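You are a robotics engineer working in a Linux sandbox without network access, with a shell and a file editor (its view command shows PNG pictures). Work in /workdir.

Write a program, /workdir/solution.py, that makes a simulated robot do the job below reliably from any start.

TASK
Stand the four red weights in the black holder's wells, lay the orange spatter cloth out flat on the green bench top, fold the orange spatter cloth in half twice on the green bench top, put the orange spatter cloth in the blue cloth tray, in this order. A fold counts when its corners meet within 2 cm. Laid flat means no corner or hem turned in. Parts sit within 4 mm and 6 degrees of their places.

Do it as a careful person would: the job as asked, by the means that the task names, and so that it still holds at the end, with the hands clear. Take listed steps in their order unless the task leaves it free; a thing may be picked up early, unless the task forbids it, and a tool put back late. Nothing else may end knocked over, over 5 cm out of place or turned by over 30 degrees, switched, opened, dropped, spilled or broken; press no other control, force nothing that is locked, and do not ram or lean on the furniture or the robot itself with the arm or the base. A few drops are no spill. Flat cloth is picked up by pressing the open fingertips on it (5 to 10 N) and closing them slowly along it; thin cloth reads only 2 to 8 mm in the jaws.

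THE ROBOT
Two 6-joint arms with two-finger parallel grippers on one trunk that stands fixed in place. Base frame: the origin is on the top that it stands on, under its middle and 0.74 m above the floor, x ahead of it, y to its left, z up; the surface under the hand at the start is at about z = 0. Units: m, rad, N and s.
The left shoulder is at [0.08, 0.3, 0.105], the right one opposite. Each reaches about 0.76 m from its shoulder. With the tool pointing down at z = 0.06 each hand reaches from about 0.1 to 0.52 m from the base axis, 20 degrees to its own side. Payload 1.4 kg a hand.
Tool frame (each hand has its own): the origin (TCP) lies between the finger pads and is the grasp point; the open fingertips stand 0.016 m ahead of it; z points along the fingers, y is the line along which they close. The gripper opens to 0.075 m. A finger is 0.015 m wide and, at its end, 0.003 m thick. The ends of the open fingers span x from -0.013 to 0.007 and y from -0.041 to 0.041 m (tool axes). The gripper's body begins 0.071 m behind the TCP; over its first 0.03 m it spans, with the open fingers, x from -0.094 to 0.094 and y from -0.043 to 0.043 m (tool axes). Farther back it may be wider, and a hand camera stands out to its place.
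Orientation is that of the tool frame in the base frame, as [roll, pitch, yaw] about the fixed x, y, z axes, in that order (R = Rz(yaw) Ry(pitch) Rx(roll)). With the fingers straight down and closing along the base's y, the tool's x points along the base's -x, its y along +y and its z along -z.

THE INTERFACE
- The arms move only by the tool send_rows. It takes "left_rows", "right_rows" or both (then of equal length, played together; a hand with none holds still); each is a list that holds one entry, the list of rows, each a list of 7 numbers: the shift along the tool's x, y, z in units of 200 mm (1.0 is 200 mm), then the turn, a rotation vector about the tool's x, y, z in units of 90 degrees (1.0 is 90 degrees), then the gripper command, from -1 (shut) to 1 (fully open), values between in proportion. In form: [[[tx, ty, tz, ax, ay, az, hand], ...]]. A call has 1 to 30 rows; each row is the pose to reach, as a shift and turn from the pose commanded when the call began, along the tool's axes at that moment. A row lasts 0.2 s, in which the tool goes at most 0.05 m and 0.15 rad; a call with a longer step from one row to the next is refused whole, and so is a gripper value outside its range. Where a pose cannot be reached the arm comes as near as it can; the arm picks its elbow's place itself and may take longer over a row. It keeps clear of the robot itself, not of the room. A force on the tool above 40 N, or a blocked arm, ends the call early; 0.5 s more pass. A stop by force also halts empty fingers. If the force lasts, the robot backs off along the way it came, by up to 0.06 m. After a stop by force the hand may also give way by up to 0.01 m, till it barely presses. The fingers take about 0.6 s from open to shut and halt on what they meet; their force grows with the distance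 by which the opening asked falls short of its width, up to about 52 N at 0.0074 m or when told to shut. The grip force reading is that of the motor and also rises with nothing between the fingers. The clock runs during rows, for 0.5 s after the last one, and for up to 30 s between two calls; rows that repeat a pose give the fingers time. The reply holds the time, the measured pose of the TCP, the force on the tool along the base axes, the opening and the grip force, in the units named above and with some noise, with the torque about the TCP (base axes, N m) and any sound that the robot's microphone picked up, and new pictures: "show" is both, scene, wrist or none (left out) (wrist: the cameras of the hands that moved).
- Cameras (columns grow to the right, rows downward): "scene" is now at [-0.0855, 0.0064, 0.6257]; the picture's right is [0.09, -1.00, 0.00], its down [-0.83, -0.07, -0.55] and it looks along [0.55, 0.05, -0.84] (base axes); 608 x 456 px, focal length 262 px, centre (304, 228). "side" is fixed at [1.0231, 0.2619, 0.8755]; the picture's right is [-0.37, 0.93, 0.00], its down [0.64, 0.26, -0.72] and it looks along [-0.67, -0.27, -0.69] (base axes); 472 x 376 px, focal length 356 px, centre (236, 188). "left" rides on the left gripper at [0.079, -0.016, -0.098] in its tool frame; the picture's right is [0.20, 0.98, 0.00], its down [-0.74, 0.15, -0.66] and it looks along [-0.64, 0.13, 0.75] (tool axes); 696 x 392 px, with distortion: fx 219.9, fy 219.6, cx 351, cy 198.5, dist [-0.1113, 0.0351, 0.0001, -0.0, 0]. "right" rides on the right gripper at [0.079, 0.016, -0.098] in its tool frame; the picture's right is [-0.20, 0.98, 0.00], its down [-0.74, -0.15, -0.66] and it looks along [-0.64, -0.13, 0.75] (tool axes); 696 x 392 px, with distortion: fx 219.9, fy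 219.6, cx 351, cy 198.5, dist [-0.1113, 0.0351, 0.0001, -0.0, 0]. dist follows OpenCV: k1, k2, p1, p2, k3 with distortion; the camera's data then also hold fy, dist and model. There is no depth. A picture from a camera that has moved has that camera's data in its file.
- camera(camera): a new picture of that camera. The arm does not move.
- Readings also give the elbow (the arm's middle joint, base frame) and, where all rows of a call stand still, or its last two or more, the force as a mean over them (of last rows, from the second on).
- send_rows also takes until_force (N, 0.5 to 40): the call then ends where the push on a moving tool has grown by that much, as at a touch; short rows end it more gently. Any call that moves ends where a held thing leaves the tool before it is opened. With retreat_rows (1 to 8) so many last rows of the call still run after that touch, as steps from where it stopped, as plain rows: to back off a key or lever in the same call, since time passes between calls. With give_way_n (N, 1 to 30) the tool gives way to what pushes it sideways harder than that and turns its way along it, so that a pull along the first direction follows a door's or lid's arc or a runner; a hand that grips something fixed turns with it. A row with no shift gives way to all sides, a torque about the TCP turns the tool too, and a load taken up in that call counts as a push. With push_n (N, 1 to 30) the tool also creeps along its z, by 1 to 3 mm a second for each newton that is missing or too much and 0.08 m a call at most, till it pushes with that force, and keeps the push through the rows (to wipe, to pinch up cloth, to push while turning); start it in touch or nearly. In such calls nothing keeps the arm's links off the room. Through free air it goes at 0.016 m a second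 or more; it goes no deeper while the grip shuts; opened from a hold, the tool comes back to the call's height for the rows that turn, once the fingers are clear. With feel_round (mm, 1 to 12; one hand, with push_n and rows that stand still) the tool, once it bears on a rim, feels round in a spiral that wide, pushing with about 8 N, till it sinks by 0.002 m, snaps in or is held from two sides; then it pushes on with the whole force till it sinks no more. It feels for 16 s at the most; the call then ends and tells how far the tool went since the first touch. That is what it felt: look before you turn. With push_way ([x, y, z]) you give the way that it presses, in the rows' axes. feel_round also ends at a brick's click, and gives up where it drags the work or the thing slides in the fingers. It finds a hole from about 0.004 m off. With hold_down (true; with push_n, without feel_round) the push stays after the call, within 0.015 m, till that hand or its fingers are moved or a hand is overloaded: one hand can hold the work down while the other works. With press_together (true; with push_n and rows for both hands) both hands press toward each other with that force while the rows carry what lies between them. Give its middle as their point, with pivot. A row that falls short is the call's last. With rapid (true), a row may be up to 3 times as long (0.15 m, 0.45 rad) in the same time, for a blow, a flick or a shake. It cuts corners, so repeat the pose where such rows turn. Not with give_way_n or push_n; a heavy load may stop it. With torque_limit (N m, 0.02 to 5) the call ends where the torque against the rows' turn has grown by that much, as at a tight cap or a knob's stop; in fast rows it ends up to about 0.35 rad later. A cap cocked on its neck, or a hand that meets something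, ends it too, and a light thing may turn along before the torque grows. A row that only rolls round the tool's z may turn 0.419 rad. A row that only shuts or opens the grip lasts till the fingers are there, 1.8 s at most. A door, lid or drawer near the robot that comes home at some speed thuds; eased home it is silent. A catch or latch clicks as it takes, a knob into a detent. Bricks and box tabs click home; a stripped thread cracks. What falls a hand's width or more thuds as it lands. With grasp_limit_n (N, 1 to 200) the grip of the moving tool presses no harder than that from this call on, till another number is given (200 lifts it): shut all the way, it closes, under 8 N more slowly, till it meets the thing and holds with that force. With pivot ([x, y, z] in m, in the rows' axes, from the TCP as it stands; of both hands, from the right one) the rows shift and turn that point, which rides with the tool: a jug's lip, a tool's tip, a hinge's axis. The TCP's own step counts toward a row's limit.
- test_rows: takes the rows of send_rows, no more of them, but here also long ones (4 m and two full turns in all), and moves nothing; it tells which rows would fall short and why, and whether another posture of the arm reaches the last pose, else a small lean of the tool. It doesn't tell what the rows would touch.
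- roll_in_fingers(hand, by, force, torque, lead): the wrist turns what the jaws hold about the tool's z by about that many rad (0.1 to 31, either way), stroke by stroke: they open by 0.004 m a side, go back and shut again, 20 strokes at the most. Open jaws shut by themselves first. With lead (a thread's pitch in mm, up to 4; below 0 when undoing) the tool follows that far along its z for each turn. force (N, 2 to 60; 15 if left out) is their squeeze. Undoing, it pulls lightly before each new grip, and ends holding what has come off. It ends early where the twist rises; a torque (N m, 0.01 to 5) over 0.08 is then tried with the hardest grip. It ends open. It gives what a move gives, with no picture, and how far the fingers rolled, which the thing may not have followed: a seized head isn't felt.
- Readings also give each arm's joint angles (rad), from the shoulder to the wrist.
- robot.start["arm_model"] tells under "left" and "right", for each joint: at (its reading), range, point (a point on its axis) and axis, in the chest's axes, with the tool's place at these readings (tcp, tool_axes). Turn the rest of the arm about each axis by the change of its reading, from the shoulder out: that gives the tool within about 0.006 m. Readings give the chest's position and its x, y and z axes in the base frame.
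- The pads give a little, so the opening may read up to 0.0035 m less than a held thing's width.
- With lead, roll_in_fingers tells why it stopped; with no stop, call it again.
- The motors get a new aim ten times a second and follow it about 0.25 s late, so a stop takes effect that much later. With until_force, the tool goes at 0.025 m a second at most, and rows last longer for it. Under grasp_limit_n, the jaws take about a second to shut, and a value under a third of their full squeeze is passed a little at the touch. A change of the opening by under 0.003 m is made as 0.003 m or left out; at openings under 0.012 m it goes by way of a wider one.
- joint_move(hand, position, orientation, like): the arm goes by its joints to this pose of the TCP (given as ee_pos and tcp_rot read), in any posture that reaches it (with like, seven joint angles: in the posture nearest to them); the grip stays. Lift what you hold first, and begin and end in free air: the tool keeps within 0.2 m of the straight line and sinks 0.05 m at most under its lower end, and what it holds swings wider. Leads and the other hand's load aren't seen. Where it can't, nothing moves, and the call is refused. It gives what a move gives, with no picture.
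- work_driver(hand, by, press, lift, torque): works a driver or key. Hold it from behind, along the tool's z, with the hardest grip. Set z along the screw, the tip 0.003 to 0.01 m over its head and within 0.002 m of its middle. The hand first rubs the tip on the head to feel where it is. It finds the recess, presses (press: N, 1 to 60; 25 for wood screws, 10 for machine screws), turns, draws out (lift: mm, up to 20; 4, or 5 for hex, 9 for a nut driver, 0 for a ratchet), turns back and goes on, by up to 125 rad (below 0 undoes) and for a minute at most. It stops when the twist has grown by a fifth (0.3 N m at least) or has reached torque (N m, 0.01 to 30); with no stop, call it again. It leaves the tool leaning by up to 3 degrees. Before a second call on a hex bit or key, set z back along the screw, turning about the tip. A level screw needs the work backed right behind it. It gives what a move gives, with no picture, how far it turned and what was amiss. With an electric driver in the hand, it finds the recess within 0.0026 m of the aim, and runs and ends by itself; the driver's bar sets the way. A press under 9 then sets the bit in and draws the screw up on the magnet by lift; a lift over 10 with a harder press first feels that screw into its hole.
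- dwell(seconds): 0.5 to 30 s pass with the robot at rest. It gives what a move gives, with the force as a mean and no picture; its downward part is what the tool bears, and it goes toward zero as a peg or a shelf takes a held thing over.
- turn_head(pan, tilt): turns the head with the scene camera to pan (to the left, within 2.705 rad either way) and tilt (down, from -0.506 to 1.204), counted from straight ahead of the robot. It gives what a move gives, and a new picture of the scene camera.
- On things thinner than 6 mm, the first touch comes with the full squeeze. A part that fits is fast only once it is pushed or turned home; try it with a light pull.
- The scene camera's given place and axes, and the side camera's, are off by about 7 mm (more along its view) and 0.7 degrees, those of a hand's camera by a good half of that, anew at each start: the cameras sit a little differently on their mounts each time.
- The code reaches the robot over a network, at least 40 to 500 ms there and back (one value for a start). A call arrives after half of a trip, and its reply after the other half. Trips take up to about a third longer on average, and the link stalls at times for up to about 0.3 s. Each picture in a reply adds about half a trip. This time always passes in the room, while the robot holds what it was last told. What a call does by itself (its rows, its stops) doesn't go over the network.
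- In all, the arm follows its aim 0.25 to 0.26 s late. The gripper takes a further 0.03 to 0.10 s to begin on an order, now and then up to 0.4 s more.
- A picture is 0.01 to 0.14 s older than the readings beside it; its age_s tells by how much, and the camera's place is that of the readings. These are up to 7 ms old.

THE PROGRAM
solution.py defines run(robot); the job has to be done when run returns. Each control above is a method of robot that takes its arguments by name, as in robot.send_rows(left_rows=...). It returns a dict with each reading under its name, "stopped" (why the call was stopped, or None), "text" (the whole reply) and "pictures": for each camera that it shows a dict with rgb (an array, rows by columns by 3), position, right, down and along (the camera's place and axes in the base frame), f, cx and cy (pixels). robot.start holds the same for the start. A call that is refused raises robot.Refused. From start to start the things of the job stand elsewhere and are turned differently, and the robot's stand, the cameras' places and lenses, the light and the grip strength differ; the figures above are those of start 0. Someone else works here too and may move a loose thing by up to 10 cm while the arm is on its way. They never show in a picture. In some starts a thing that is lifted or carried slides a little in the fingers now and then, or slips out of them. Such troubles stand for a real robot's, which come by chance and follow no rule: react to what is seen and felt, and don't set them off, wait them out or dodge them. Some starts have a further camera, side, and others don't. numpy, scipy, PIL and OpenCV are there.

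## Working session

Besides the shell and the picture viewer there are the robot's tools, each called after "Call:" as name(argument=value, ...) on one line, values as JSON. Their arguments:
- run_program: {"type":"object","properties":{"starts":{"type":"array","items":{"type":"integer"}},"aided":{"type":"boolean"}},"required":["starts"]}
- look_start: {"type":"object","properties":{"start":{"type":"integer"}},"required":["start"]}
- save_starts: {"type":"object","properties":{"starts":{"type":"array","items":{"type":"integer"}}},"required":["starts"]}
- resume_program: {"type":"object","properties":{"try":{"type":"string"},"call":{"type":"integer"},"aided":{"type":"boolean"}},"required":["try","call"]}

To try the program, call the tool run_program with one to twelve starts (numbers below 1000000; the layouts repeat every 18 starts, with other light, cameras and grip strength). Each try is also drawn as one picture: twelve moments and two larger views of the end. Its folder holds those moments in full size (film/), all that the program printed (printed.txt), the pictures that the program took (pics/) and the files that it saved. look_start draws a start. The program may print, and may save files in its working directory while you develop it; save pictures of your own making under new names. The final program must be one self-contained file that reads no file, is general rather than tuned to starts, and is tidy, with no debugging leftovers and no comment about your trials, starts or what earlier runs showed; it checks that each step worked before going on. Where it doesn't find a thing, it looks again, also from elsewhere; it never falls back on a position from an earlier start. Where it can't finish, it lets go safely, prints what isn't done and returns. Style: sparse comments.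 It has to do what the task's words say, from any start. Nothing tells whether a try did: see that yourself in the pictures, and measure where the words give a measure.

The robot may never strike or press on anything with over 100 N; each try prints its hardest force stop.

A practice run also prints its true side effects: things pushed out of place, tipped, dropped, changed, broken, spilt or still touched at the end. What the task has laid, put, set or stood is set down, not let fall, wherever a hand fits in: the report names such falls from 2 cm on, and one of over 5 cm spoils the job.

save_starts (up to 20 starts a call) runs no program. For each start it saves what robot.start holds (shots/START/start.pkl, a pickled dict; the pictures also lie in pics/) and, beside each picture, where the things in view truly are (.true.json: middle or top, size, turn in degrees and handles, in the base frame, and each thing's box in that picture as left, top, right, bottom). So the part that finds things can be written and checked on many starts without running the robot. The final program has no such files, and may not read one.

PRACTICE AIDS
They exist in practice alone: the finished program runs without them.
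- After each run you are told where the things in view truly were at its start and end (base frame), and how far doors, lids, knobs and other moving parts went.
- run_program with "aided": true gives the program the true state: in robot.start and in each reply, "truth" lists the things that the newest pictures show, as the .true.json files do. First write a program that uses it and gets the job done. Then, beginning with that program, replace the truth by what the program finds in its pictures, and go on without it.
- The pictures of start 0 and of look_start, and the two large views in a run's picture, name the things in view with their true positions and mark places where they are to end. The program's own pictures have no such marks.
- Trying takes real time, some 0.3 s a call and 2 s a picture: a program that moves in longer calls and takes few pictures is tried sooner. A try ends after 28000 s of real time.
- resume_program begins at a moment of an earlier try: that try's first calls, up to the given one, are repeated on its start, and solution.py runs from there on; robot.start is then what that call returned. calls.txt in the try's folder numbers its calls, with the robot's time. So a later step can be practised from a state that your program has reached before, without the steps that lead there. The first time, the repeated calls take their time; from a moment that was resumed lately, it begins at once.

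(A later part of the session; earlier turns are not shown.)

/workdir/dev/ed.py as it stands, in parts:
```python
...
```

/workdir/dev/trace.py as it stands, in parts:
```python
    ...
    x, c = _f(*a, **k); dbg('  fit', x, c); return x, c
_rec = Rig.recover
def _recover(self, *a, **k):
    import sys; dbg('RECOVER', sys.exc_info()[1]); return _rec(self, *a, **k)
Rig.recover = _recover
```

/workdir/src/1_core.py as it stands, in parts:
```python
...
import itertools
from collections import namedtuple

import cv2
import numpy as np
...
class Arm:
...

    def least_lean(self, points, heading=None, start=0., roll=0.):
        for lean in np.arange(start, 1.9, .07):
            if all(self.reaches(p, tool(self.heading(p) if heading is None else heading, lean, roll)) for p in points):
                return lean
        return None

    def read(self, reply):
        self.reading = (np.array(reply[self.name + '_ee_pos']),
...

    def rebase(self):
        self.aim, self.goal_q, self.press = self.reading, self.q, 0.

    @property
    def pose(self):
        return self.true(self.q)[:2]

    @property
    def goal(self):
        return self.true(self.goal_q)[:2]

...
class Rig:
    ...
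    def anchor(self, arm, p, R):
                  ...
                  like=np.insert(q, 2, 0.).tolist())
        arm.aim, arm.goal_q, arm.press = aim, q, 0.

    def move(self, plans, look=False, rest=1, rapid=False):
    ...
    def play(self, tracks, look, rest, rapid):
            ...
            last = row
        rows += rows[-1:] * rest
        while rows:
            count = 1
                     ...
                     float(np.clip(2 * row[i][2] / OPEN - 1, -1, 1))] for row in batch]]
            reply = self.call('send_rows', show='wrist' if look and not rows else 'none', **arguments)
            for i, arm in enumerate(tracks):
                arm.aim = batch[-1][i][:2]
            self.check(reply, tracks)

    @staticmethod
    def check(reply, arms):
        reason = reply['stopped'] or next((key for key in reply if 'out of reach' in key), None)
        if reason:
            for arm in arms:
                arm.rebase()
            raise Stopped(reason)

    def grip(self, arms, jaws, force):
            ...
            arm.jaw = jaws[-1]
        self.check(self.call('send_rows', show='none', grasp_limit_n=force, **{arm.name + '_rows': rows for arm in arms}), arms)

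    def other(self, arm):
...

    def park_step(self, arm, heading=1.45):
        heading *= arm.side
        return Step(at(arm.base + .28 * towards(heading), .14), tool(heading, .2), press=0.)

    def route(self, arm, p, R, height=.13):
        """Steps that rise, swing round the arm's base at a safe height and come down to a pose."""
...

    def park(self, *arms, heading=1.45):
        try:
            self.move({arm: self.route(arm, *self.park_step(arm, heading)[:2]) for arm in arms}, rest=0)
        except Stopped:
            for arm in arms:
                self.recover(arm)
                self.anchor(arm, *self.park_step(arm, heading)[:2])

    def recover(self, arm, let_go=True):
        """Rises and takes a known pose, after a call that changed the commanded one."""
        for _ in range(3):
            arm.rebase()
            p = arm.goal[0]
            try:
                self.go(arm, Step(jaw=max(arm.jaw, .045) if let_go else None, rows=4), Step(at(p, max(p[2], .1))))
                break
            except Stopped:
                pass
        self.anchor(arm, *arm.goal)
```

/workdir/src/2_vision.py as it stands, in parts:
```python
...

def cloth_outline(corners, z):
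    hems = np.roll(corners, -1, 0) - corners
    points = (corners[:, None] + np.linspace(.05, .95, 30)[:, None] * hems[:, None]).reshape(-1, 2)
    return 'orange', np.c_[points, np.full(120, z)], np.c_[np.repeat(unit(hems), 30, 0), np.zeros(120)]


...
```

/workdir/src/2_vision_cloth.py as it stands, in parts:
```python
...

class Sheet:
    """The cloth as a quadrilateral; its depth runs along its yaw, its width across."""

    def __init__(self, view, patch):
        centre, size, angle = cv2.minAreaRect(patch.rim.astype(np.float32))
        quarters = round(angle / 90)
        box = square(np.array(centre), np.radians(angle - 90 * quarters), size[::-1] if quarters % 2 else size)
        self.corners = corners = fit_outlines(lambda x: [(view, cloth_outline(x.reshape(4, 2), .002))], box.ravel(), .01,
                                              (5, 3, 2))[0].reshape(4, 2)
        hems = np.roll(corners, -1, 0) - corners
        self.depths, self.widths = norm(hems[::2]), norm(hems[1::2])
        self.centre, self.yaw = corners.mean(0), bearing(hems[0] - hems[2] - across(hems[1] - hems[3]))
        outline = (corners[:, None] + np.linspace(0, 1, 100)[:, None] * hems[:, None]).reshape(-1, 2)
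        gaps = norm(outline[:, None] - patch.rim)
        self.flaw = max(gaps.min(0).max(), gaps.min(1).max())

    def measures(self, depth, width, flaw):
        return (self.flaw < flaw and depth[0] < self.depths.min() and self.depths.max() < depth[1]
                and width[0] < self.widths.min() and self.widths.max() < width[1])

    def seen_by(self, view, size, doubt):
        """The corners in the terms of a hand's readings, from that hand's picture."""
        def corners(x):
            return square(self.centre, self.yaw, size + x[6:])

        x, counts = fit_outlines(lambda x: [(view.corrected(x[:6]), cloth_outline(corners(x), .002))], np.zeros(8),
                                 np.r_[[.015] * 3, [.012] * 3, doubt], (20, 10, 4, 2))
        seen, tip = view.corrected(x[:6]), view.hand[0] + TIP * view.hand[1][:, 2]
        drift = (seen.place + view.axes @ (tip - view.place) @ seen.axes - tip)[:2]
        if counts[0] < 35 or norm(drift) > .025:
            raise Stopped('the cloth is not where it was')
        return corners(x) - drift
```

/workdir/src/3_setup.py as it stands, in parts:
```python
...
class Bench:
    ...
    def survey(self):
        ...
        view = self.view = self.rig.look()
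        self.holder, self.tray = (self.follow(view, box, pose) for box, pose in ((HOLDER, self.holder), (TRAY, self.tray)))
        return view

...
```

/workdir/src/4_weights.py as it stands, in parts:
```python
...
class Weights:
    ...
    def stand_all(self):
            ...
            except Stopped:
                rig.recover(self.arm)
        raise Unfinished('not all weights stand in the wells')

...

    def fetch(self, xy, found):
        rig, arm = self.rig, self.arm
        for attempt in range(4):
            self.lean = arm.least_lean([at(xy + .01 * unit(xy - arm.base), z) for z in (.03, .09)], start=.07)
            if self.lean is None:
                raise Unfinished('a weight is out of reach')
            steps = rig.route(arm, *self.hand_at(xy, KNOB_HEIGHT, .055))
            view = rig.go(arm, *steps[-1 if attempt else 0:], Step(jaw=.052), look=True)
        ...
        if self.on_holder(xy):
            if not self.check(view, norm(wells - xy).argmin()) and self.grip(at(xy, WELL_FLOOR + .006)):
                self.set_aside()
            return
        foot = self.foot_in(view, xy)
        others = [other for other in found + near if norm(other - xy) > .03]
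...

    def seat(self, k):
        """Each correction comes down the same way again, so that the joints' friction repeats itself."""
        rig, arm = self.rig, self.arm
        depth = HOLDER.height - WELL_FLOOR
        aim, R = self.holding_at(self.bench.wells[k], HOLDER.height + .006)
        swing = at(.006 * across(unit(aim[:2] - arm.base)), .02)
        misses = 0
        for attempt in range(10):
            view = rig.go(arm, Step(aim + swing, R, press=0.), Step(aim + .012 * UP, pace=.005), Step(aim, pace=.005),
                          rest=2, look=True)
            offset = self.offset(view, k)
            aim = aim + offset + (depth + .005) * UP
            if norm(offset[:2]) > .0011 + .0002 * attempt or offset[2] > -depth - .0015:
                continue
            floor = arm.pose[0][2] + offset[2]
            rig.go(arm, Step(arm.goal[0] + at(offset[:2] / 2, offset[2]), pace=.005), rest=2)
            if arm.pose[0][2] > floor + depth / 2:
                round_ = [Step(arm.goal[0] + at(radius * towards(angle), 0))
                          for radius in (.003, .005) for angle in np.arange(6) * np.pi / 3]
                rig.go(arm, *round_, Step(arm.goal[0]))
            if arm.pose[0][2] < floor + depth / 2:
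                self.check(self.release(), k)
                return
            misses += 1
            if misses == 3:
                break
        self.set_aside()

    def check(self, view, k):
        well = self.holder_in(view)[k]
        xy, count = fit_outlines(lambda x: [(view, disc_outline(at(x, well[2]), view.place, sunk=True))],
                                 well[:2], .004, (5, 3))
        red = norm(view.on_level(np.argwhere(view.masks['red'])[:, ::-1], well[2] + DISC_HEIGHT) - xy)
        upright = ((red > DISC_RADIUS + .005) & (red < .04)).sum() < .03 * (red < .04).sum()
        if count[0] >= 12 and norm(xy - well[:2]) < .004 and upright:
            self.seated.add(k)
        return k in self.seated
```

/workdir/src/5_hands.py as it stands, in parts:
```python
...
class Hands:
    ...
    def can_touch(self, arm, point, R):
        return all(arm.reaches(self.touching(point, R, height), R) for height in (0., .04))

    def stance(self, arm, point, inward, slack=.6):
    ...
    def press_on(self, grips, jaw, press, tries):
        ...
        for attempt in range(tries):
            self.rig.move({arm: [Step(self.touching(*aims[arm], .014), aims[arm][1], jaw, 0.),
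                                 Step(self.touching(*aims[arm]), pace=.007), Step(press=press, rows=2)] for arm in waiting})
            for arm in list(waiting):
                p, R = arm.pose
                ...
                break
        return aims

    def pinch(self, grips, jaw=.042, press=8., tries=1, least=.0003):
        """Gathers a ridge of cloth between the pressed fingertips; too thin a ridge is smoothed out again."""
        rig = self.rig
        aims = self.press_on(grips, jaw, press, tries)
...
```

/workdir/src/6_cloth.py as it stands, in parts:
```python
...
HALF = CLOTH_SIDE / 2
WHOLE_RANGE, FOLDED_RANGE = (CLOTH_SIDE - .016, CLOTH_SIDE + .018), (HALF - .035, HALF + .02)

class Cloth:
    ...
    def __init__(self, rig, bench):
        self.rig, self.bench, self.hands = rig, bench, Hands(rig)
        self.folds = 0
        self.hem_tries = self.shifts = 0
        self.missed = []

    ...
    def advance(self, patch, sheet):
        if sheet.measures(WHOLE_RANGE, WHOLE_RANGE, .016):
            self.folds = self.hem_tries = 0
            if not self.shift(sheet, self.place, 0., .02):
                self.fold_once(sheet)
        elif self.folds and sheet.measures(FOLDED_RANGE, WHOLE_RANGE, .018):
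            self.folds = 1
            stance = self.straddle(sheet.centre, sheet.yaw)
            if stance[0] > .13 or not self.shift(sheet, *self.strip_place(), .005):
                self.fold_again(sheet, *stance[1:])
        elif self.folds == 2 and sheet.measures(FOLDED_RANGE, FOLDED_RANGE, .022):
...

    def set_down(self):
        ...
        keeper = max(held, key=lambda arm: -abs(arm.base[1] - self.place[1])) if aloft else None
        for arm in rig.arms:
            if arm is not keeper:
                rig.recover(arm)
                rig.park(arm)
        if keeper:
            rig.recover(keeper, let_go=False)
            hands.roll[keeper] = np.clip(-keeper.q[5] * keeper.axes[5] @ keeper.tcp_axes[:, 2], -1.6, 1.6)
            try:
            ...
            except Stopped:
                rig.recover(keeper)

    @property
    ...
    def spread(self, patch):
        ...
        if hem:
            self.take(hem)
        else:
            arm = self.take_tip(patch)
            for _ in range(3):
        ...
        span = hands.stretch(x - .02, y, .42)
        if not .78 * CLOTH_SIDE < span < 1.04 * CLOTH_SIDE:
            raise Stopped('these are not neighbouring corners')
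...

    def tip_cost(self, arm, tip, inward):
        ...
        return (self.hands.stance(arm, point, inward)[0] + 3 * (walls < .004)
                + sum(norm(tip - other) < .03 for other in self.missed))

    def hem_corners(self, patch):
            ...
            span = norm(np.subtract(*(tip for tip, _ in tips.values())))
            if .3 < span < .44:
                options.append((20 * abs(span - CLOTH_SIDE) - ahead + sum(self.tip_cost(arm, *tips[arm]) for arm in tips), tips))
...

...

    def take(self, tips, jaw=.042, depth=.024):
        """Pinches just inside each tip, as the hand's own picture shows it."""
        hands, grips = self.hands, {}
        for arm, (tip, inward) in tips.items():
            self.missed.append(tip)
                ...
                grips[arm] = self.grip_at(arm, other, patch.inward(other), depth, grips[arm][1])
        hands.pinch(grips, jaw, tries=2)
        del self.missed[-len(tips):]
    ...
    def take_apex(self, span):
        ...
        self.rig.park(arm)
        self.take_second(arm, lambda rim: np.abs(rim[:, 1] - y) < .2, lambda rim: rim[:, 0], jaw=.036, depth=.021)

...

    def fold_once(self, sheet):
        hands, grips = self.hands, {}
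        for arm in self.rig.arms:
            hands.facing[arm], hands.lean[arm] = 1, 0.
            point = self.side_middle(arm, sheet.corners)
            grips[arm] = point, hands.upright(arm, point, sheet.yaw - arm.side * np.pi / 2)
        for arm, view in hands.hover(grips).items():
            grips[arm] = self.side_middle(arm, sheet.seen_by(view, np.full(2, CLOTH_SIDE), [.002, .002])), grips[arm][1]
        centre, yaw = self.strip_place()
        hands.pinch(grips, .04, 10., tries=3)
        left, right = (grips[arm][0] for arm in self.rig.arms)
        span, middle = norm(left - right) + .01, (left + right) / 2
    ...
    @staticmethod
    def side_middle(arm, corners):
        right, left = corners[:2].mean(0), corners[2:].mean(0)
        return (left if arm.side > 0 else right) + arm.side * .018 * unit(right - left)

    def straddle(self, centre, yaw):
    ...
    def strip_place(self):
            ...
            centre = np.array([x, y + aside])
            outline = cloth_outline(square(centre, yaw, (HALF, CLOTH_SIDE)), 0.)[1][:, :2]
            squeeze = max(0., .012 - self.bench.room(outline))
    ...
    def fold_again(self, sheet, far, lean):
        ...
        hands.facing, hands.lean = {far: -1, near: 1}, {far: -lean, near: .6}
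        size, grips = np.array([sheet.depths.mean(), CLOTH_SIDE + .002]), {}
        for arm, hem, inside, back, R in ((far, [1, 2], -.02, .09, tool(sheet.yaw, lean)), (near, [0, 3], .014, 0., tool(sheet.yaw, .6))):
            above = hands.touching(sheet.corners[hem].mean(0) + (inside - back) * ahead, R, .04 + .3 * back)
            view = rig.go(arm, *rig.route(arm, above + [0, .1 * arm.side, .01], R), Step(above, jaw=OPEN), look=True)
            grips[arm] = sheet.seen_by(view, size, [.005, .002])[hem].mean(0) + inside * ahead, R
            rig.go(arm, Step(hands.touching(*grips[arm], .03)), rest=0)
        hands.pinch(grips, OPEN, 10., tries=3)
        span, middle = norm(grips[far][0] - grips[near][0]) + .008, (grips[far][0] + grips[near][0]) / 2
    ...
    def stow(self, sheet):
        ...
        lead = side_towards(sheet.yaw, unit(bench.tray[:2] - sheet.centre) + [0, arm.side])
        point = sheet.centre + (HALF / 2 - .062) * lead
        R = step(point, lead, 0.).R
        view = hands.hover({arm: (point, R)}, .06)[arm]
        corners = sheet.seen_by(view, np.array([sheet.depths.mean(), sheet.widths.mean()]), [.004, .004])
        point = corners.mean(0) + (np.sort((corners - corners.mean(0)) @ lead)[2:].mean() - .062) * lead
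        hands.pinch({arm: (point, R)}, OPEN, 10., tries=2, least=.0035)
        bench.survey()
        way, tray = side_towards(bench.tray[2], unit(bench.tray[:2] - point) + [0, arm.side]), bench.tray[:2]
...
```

View /workdir/view/a.png

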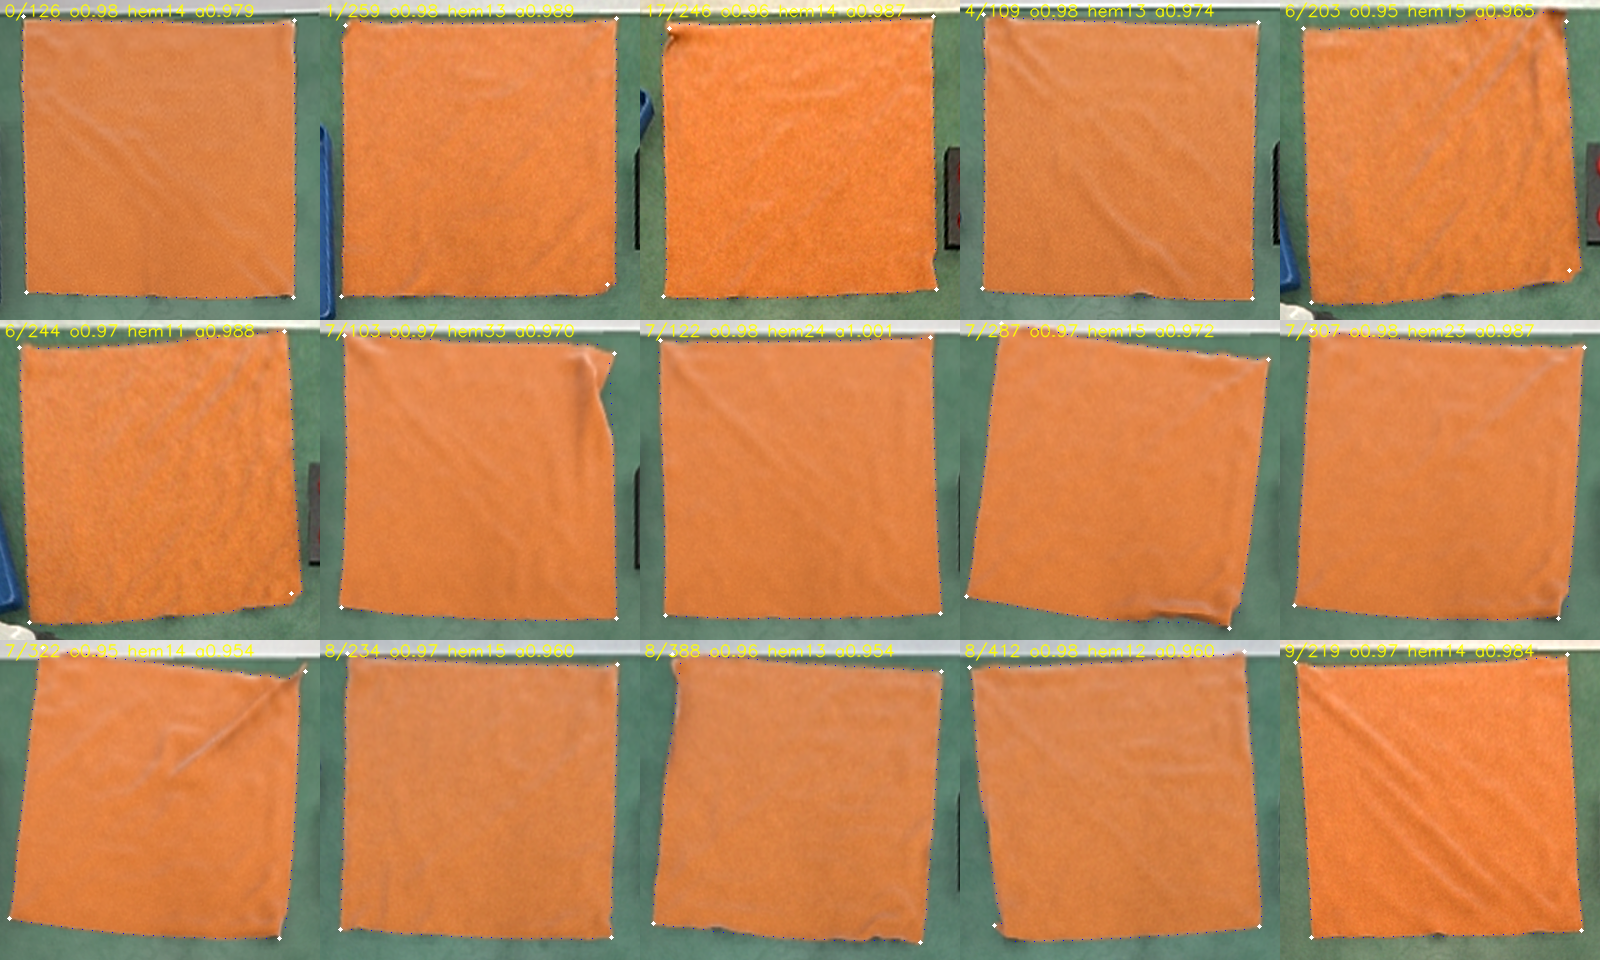

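```bash
cd /workdir/dev && cp -r ../src src_035 && cat > /tmp/p1.py <<'E'
from ed import *
# ---- core
edit('src/1_core.py',
("""    def least_lean(self, points, heading=None, start=0., roll=0.):
        for lean in np.arange(start, 1.9, .07):
            if all(self.reaches(p, tool(self.heading(p) if heading is None else heading, lean, roll)) for p in points):
                return lean
        return None

""", ""),
("""    def rebase(self):
        self.aim, self.goal_q, self.press = self.reading, self.q, 0.
""", """    def rebase(self):
        \"\"\"After a stop the commanded pose is only roughly known, until the arm is anchored again.\"\"\"
        self.aim, self.goal_q, self.press, self.adrift = self.reading, self.q, 0., True
"""),
("""        arm.aim, arm.goal_q, arm.press = aim, q, 0.
""", """        arm.aim, arm.goal_q, arm.press, arm.adrift = aim, q, 0., False
"""),
("""            reply = self.call('send_rows', show='wrist' if look and not rows else 'none', **arguments)
            for i, arm in enumerate(tracks):
                arm.aim = batch[-1][i][:2]
            self.check(reply, tracks)

    @staticmethod
    def check(reply, arms):
        reason = reply['stopped'] or next((key for key in reply if 'out of reach' in key), None)
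        if reason:
            for arm in arms:
                arm.rebase()
            raise Stopped(reason)
""", """            self.send(tracks, show='wrist' if look and not rows else 'none', **arguments)
            for i, arm in enumerate(tracks):
                arm.aim = batch[-1][i][:2]

    def send(self, arms, **arguments):
        try:
            reply = self.call('send_rows', **arguments)
            reason = reply['stopped'] or next((key for key in reply if 'out of reach' in key), None)
            if reason:
                raise Stopped(reason)
        except Stopped:
            for arm in arms:
                arm.rebase()
            raise
"""),
("""        self.check(self.call('send_rows', show='none', grasp_limit_n=force, **{arm.name + '_rows': rows for arm in arms}), arms)
""", """        self.send(arms, show='none', grasp_limit_n=force, **{arm.name + '_rows': rows for arm in arms})
"""),
("""    def park_step(self, arm, heading=1.45):
        heading *= arm.side
        return Step(at(arm.base + .28 * towards(heading), .14), tool(heading, .2), press=0.)

""", ""),
("from collections import namedtuple\n", "from collections import namedtuple\nfrom contextlib import suppress\n"),
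)
between('src/1_core.py', "    def park(self, *arms", None, '''    def park(self, *arms, heading=1.45):
        """Takes the hands out to the sides, clear of the bench and of the scene camera's view."""
        poses = {arm: (at(arm.base + .28 * towards(heading * arm.side), .14), tool(heading * arm.side, .2)) for arm in arms}
        for group in [arms] + [[arm] for arm in arms] * 2:
            group = [arm for arm in group if norm(arm.goal[0] - poses[arm][0]) > .01]
            try:
                self.move({arm: self.route(arm, *poses[arm]) for arm in group}, rest=0)
            except Stopped:
                self.rise(*group, let_go=False)
        for arm in arms * 2:
            if arm.adrift:
                with suppress(Stopped):
                    self.anchor(arm, *poses[arm])
        if any(arm.adrift for arm in arms):
            raise Stopped('an arm cannot get clear')

    def rise(self, *arms, let_go=True):
        """Gets up off the bench after a mishap, slantwise if straight up is barred."""
        for x, y in (0, 0), (.05, 0), (0, .05), (-.05, 0):
            with suppress(Stopped):
                return self.move({arm: [Step(jaw=max(arm.jaw, .045) if let_go else None, press=0., rows=4),
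                                        Step(at(arm.goal[0] + [x, y * arm.side, 0], max(arm.goal[0][2], .1)), pace=.025)]
                                  for arm in arms})
''')
edit('src/1_core.py', ("""        rows += rows[-1:] * rest
""", """        rows += rows[-1:] * rest
"""))

# ---- vision
edit('src/2_vision.py',
("""def cloth_outline(corners, z):
    hems = np.roll(corners, -1, 0) - corners
    points = (corners[:, None] + np.linspace(.05, .95, 30)[:, None] * hems[:, None]).reshape(-1, 2)
    return 'orange', np.c_[points, np.full(120, z)], np.c_[np.repeat(unit(hems), 30, 0), np.zeros(120)]
""", """def cloth_outline(corners, bows=np.zeros(4), shares=np.linspace(.04, .96, 30)):
    hems = np.roll(corners, -1, 0) - corners
    bulges = np.sin(np.pi * shares)[:, None] * (bows[:, None] * across(unit(hems)))[:, None]
    points = (corners[:, None] + shares[:, None] * hems[:, None] - bulges).reshape(-1, 2)
    tangents = np.repeat(unit(hems), len(shares), 0)
    return 'orange', np.c_[points, np.full(len(points), .002)], np.c_[tangents, np.zeros(len(points))]
"""))
between('src/2_vision_cloth.py', "class Sheet:", None, '''class Sheet:
    """The cloth as a quadrilateral with bowed hems; its depth runs along its yaw, its width across."""

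    def __init__(self, view, patch):
        centre, size, angle = cv2.minAreaRect(patch.rim.astype(np.float32))
        quarters = round(angle / 90)
        box = square(np.array(centre), np.radians(angle - 90 * quarters), size[::-1] if quarters % 2 else size)
        x = fit_outlines(lambda x: [(view, cloth_outline(x[:8].reshape(4, 2), x[8:]))], np.r_[box.ravel(), np.zeros(4)],
                         np.repeat([.01, .006], [8, 4]), (5, 3, 2))[0]
        self.corners, self.bows = corners, bows = x[:8].reshape(4, 2), x[8:]
        hems = np.roll(corners, -1, 0) - corners
        self.depths, self.widths = norm(hems[::2]), norm(hems[1::2])
        self.centre, self.yaw = corners.mean(0), bearing(hems[0] - hems[2] - across(hems[1] - hems[3]))
        outline = cloth_outline(corners, bows, np.linspace(0, 1, 100))[1][:, :2]
        gaps = norm(outline[:, None] - patch.rim)
        rounding = .008 * (norm(outline[:, None] - corners).min(1) < .02)
        self.flaw = max(gaps.min(0).max(), (gaps.min(1) - rounding).max(), np.abs(bows).max())

    def measures(self, depth, width, flaw):
        return (self.flaw < flaw and depth[0] < self.depths.min() and self.depths.max() < depth[1]
                and width[0] < self.widths.min() and self.widths.max() < width[1])

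    def turned_in(self, view, k):
        """How much is missing of a corner's right angle, in a hand's picture."""
        corner = self.corners[k]
        rim = (Patch(view, corner, (.09, .09)).rim - corner) @ np.linalg.inv(unit(corner - self.corners[[k - 1, k - 3]]))
        if not len(rim):
            return np.inf
        rim = rim[norm(rim - rim[rim.sum(1).argmax()]) < .045]
        return (rim.max(0).sum() - rim.sum(1).max()) / np.sqrt(2)

    def drift(self, view, boxes):
        """How far the fingertips truly lie from where they are reckoned to be, by their hand's picture."""
        outlines = [cloth_outline(self.corners, self.bows)] + [box_outline(box, pose, view.place) for box, pose in boxes]
        x, counts = fit_outlines(lambda x: [(view.corrected(x), outline) for outline in outlines], np.zeros(6),
                                 np.repeat([.015, .012], 3), (20, 10, 4, 2))
        seen, tip = view.corrected(x), view.hand[0] + TIP * view.hand[1][:, 2]
        drift = (seen.place + view.axes @ (tip - view.place) @ seen.axes - tip)[:2]
        if counts[0] < 20 or norm(drift) > .035:
            raise Stopped('the cloth is not where it was')
        return drift
''')
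edit('src/3_setup.py',
("""    @property
    def obstacles(self):
""", """    @property
    def boxes(self):
        return (HOLDER, self.holder), (TRAY, self.tray)

    @property
    def obstacles(self):
"""),
("for box, pose in ((HOLDER, self.holder), (TRAY, self.tray)))", "for box, pose in self.boxes)"))

# ---- weights
edit('src/4_weights.py',
("""                rig.recover(self.arm)
""", """                rig.rise(self.arm)
"""),
("""    def fetch(self, xy, found):
        rig, arm = self.rig, self.arm
        for attempt in range(4):
            self.lean = arm.least_lean([at(xy + .01 * unit(xy - arm.base), z) for z in (.03, .09)], start=.07)
            if self.lean is None:
                raise Unfinished('a weight is out of reach')
""", """    def lean_for(self, xy):
        for self.lean in np.arange(.07, 1.9, .07):
            if all(self.arm.reaches(*self.hand_at(xy + .01 * unit(xy - self.arm.base), z)) for z in (.03, .09)):
                return
        raise Unfinished('a weight is out of reach')

    def fetch(self, xy, found):
        rig, arm = self.rig, self.arm
        for attempt in range(4):
            self.lean_for(xy)
"""),
("""            if not self.check(view, norm(wells - xy).argmin()) and self.grip(at(xy, WELL_FLOOR + .006)):
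                self.set_aside()
            return
""", """            if not self.check(view, norm(wells - xy).argmin()):
                self.pull_out(xy)
            return
"""),
("""    @staticmethod
    def foot_in(view, xy):
""", """    def pull_out(self, xy):
        \"\"\"The knob of a weight that is wedged in a well leans to or from the arm.\"\"\"
        for lean in .01, 0., -.01:
            if self.grip(at(xy + lean * unit(xy - self.arm.base), WELL_FLOOR + .004)):
                return self.set_aside()

    @staticmethod
    def foot_in(view, xy):
"""))
between('src/4_weights.py', "    def seat(self, k):", None, '''    def seat(self, k):
        """Each correction comes down the same way again, so that the joints' friction repeats itself."""
        rig, arm = self.rig, self.arm
        depth, out = HOLDER.height - WELL_FLOOR, unit(self.bench.wells[k] - arm.base)
        aim, R = self.holding_at(self.bench.wells[k], HOLDER.height + .006)
        swing, lead = at(.006 * across(out), .02), at(.0013 * out + .0005 * arm.side * across(out), 0)
        looks = misses = 0
        while looks < 8 and misses < 3:
            view = rig.go(arm, Step(aim + swing, R, press=0.), Step(aim + .012 * UP, pace=.005), Step(aim, pace=.005),
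                          rest=2, look=True)
            offset = self.offset(view, k) + lead
            aim = aim + offset + (depth + .005) * UP
            if norm(offset[:2]) > .0011 + .0002 * looks or offset[2] > -depth - .0015:
                looks += 1
                continue
            seated = arm.pose[0] + offset
            rig.go(arm, Step(arm.goal[0] + at(offset[:2] / 2, offset[2]), pace=.005), rest=2)
            pushed = arm.pose[0] - seated
            if pushed[2] < .4 * depth:
                self.check(self.release(), k)
                return
            looks, misses = 0, misses + 1
            lead[:2] += np.clip(pushed[:2] / 3, -.0012, .0012)
            self.straighten()
        self.set_aside()

    def straighten(self):
        """A weight that has met a well's rim hangs tilted; pressing it on the holder's middle rights it."""
        arm = self.arm
        p, R = self.holding_at(self.bench.holder[:2], HOLDER.height)
        self.rig.go(arm, Step(at(arm.goal[0], p[2] + .018), pace=.01), Step(p + .018 * UP, R, pace=.02),
                    Step(p, pace=.006), Step(press=7., rows=2), Step(rows=2), Step(p + .02 * UP, press=0., pace=.01))

    def check(self, view, k):
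        """An upright weight fills its well with red, but for the part that its knob hides."""
        well = self.holder_in(view)[k]
        xy, count = fit_outlines(lambda x: [(view, disc_outline(at(x, well[2]), view.place, sunk=True))],
                                 well[:2], .004, (5, 3))
        chart = Chart(view, well[2] + DISC_HEIGHT, .0005, xy - .03, xy + .03)
        red = chart.points(np.argwhere(chart['red'] > .5)[:, ::-1]) - xy
        if count[0] >= 12 and norm(xy - well[:2]) < .004 and .55 < len(red) * chart.cell ** 2 / (np.pi * DISC_RADIUS ** 2) < .96:
            if norm(red.mean(0) - .005 * unit(view.place[:2] - xy)) < .003:
                self.seated.add(k)
        return k in self.seated
''')

# ---- hands
edit('src/5_hands.py',
("""        return all(arm.reaches(self.touching(point, R, height), R) for height in (0., .04))
""", """        clear = min(norm(point), norm(point - arm.base)) > .155 and norm(point - self.rig.other(arm).base) > .19
        return clear and all(arm.reaches(self.touching(point, R, height), R) for height in (0., .04))
"""),
("""            self.rig.move({arm: [Step(self.touching(*aims[arm], .014), aims[arm][1], jaw, 0.),
                                 Step(self.touching(*aims[arm]), pace=.007), Step(press=press, rows=2)] for arm in waiting})
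""", """            self.rig.move({arm: [Step(jaw=jaw), Step(self.touching(*aims[arm], .014), aims[arm][1], press=0., pace=.012),
                                 Step(self.touching(*aims[arm]), pace=.007), Step(press=2.)] for arm in waiting})
"""),
("""                break
        return aims

    def pinch(self, grips, jaw=.042, press=8., tries=1, least=.0003):
""", """                break
        self.rig.move({arm: [Step(press=press, rows=2)] for arm in grips})
        return aims

    def pinch(self, grips, jaw=.042, press=10., tries=2, least=.0003):
"""))

# ---- cloth
edit('src/6_cloth.py',
("(HALF - .035, HALF + .02)", "(HALF - .035, HALF + .012)"),
("self.hem_tries = self.shifts = 0\n        self.missed", "self.hem_tries = self.shifts = self.turned_corners = 0\n        self.missed"),
("""            if not self.shift(sheet, self.place, 0., .02):
                self.fold_once(sheet)
""", """            if not self.shift(sheet, self.place, 0., .02):
                grips = self.inspect(sheet)
                if grips:
                    self.fold_once(sheet, grips)
                else:
                    self.spread(patch)
"""),
("self.folds = self.hem_tries = 0\n", "self.folds = 0\n"),
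("""        for arm in rig.arms:
            if arm is not keeper:
                rig.recover(arm)
                rig.park(arm)
        if keeper:
            rig.recover(keeper, let_go=False)
""", """        others = [arm for arm in rig.arms if arm is not keeper]
        rig.rise(*others)
        if keeper:
            rig.park(*others)
"""),
("""                rig.recover(keeper)
""", """                rig.rise(keeper)
        rig.park(*rig.arms)
"""),
("""            self.take(hem)
        else:
""", """            self.take(hem, .024)
        else:
"""),
("1.04 * CLOTH_SIDE", "1.07 * CLOTH_SIDE"),
("""                + sum(norm(tip - other) < .03 for other in self.missed))
""", """                + 2 * self.misses_at(tip))

    def misses_at(self, tip):
        return sum(norm(tip - other) < .03 for other in self.missed)
"""),
("if .3 < span < .44:", "if -.025 < span - CLOTH_SIDE < .03:"),
("""    def take(self, tips, jaw=.042, depth=.024):
        \"\"\"Pinches just inside each tip, as the hand's own picture shows it.\"\"\"
        hands, grips = self.hands, {}
""", """    def take(self, tips, depth=.035, jaw=.042):
        \"\"\"Pinches just inside each tip, as the hand's own picture shows it.\"\"\"
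        hands, grips = self.hands, {}
        depth += .008 * min(2, max(self.misses_at(tip) for tip, _ in tips.values()))
"""),
("hands.pinch(grips, jaw, tries=2)", "hands.pinch(grips, jaw)"),
("""                rig.recover(arm)
                rig.park(arm)
        raise""", """                rig.rise(arm)
                rig.park(arm)
        raise"""),
("jaw=.036, depth=.021", "depth=.028, jaw=.036"),
("""    def fold_once(self, sheet):
        hands, grips = self.hands, {}
""", """    def inspect(self, sheet):
        \"\"\"Looks at the corners from over the middle of each side; gives the grips there, if none is turned in.\"\"\"
        hands, grips, turned = self.hands, {}, []
"""),
("""            grips[arm] = self.side_middle(arm, sheet.seen_by(view, np.full(2, CLOTH_SIDE), [.002, .002])), grips[arm][1]
        centre, yaw = self.strip_place()
        hands.pinch(grips, .04, 10., tries=3)
""", """            sheet.drift(view, self.bench.boxes)
            turned += [sheet.turned_in(view, k) for k in ((2, 3) if arm.side > 0 else (0, 1))]
        if max(turned) < .009 + .002 * self.turned_corners:
            return grips
        self.turned_corners += 1
        return None

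    def fold_once(self, sheet, grips):
        hands = self.hands
        centre, yaw = self.strip_place()
        hands.pinch(grips, .04, tries=3)
"""),
("""            point = self.side_middle(arm, sheet.corners)
""", """            point = self.side_middle(arm, sheet)
"""),
("""    def side_middle(arm, corners):
        right, left = corners[:2].mean(0), corners[2:].mean(0)
        return (left if arm.side > 0 else right) + arm.side * .018 * unit(right - left)
""", """    def side_middle(arm, sheet):
        right, left = sheet.corners[:2].mean(0), sheet.corners[2:].mean(0)
        middle, bow = (left, sheet.bows[2]) if arm.side > 0 else (right, sheet.bows[0])
        return middle + arm.side * (.018 - bow) * unit(right - left) + [.002, 0]
"""),
("(HALF, CLOTH_SIDE)), 0.)[1]", "(HALF, CLOTH_SIDE)))[1]"),
("""        size, grips = np.array([sheet.depths.mean(), CLOTH_SIDE + .002]), {}
        for arm, hem, inside, back, R in ((far, [1, 2], -.02, .09, tool(sheet.yaw, lean)), (near, [0, 3], .014, 0., tool(sheet.yaw, .6))):
            above = hands.touching(sheet.corners[hem].mean(0) + (inside - back) * ahead, R, .04 + .3 * back)
            view = rig.go(arm, *rig.route(arm, above + [0, .1 * arm.side, .01], R), Step(above, jaw=OPEN), look=True)
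            grips[arm] = sheet.seen_by(view, size, [.005, .002])[hem].mean(0) + inside * ahead, R
""", """        points = {far: sheet.corners[[1, 2]].mean(0) + (sheet.bows[1] - .02) * ahead,
                  near: sheet.corners[[0, 3]].mean(0) - (sheet.bows[3] - .014) * ahead}
        grips = {}
        for arm, back, R in (far, .09, tool(sheet.yaw, lean)), (near, 0., tool(sheet.yaw, .6)):
            above = hands.touching(points[arm] - back * ahead, R, .04 + .3 * back)
            view = rig.go(arm, *rig.route(arm, above + [0, .1 * arm.side, .01], R), Step(above, jaw=OPEN), look=True)
            grips[arm] = points[arm] - sheet.drift(view, self.bench.boxes), R
"""),
("hands.pinch(grips, OPEN, 10., tries=3)", "hands.pinch(grips, OPEN, tries=3)"),
("""        point = sheet.centre + (HALF / 2 - .062) * lead
""", """        point = sheet.centre + (np.sort((sheet.corners - sheet.centre) @ lead)[2:].mean() - .062) * lead
"""),
("""        corners = sheet.seen_by(view, np.array([sheet.depths.mean(), sheet.widths.mean()]), [.004, .004])
        point = corners.mean(0) + (np.sort((corners - corners.mean(0)) @ lead)[2:].mean() - .062) * lead
        hands.pinch({arm: (point, R)}, OPEN, 10., tries=2, least=.0035)
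""", """        point = point - sheet.drift(view, bench.boxes)
        hands.pinch({arm: (point, R)}, OPEN, least=.0035)
"""),
)
# ---- dev
edit('dev/trace.py', ("""_rec = Rig.recover
def _recover(self, *a, **k):
    import sys; dbg('RECOVER', sys.exc_info()[1]); return _rec(self, *a, **k)
Rig.recover = _recover""", """_rec = Rig.rise
def _recover(self, *a, **k):
    import sys; dbg('RECOVER', sys.exc_info()[1]); return _rec(self, *a, **k)
Rig.rise = _recover"""))
E
python3 /tmp/p1.py 2>&1 || PYTHONPATH=. python3 /tmp/p1.py; ./build.sh; grep -n "recover\|seen_by\|park_step\|\.check(" ../src/*.py
```

```text
Traceback (most recent call last):
  File "/tmp/p1.py", line 1, in <module>
    from ed import *
ModuleNotFoundError: No module named 'ed'
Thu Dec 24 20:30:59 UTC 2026
../src/4_weights.py:94:            if not self.check(view, norm(wells - xy).argmin()):
../src/4_weights.py:216:                self.check(self.release(), k)
```

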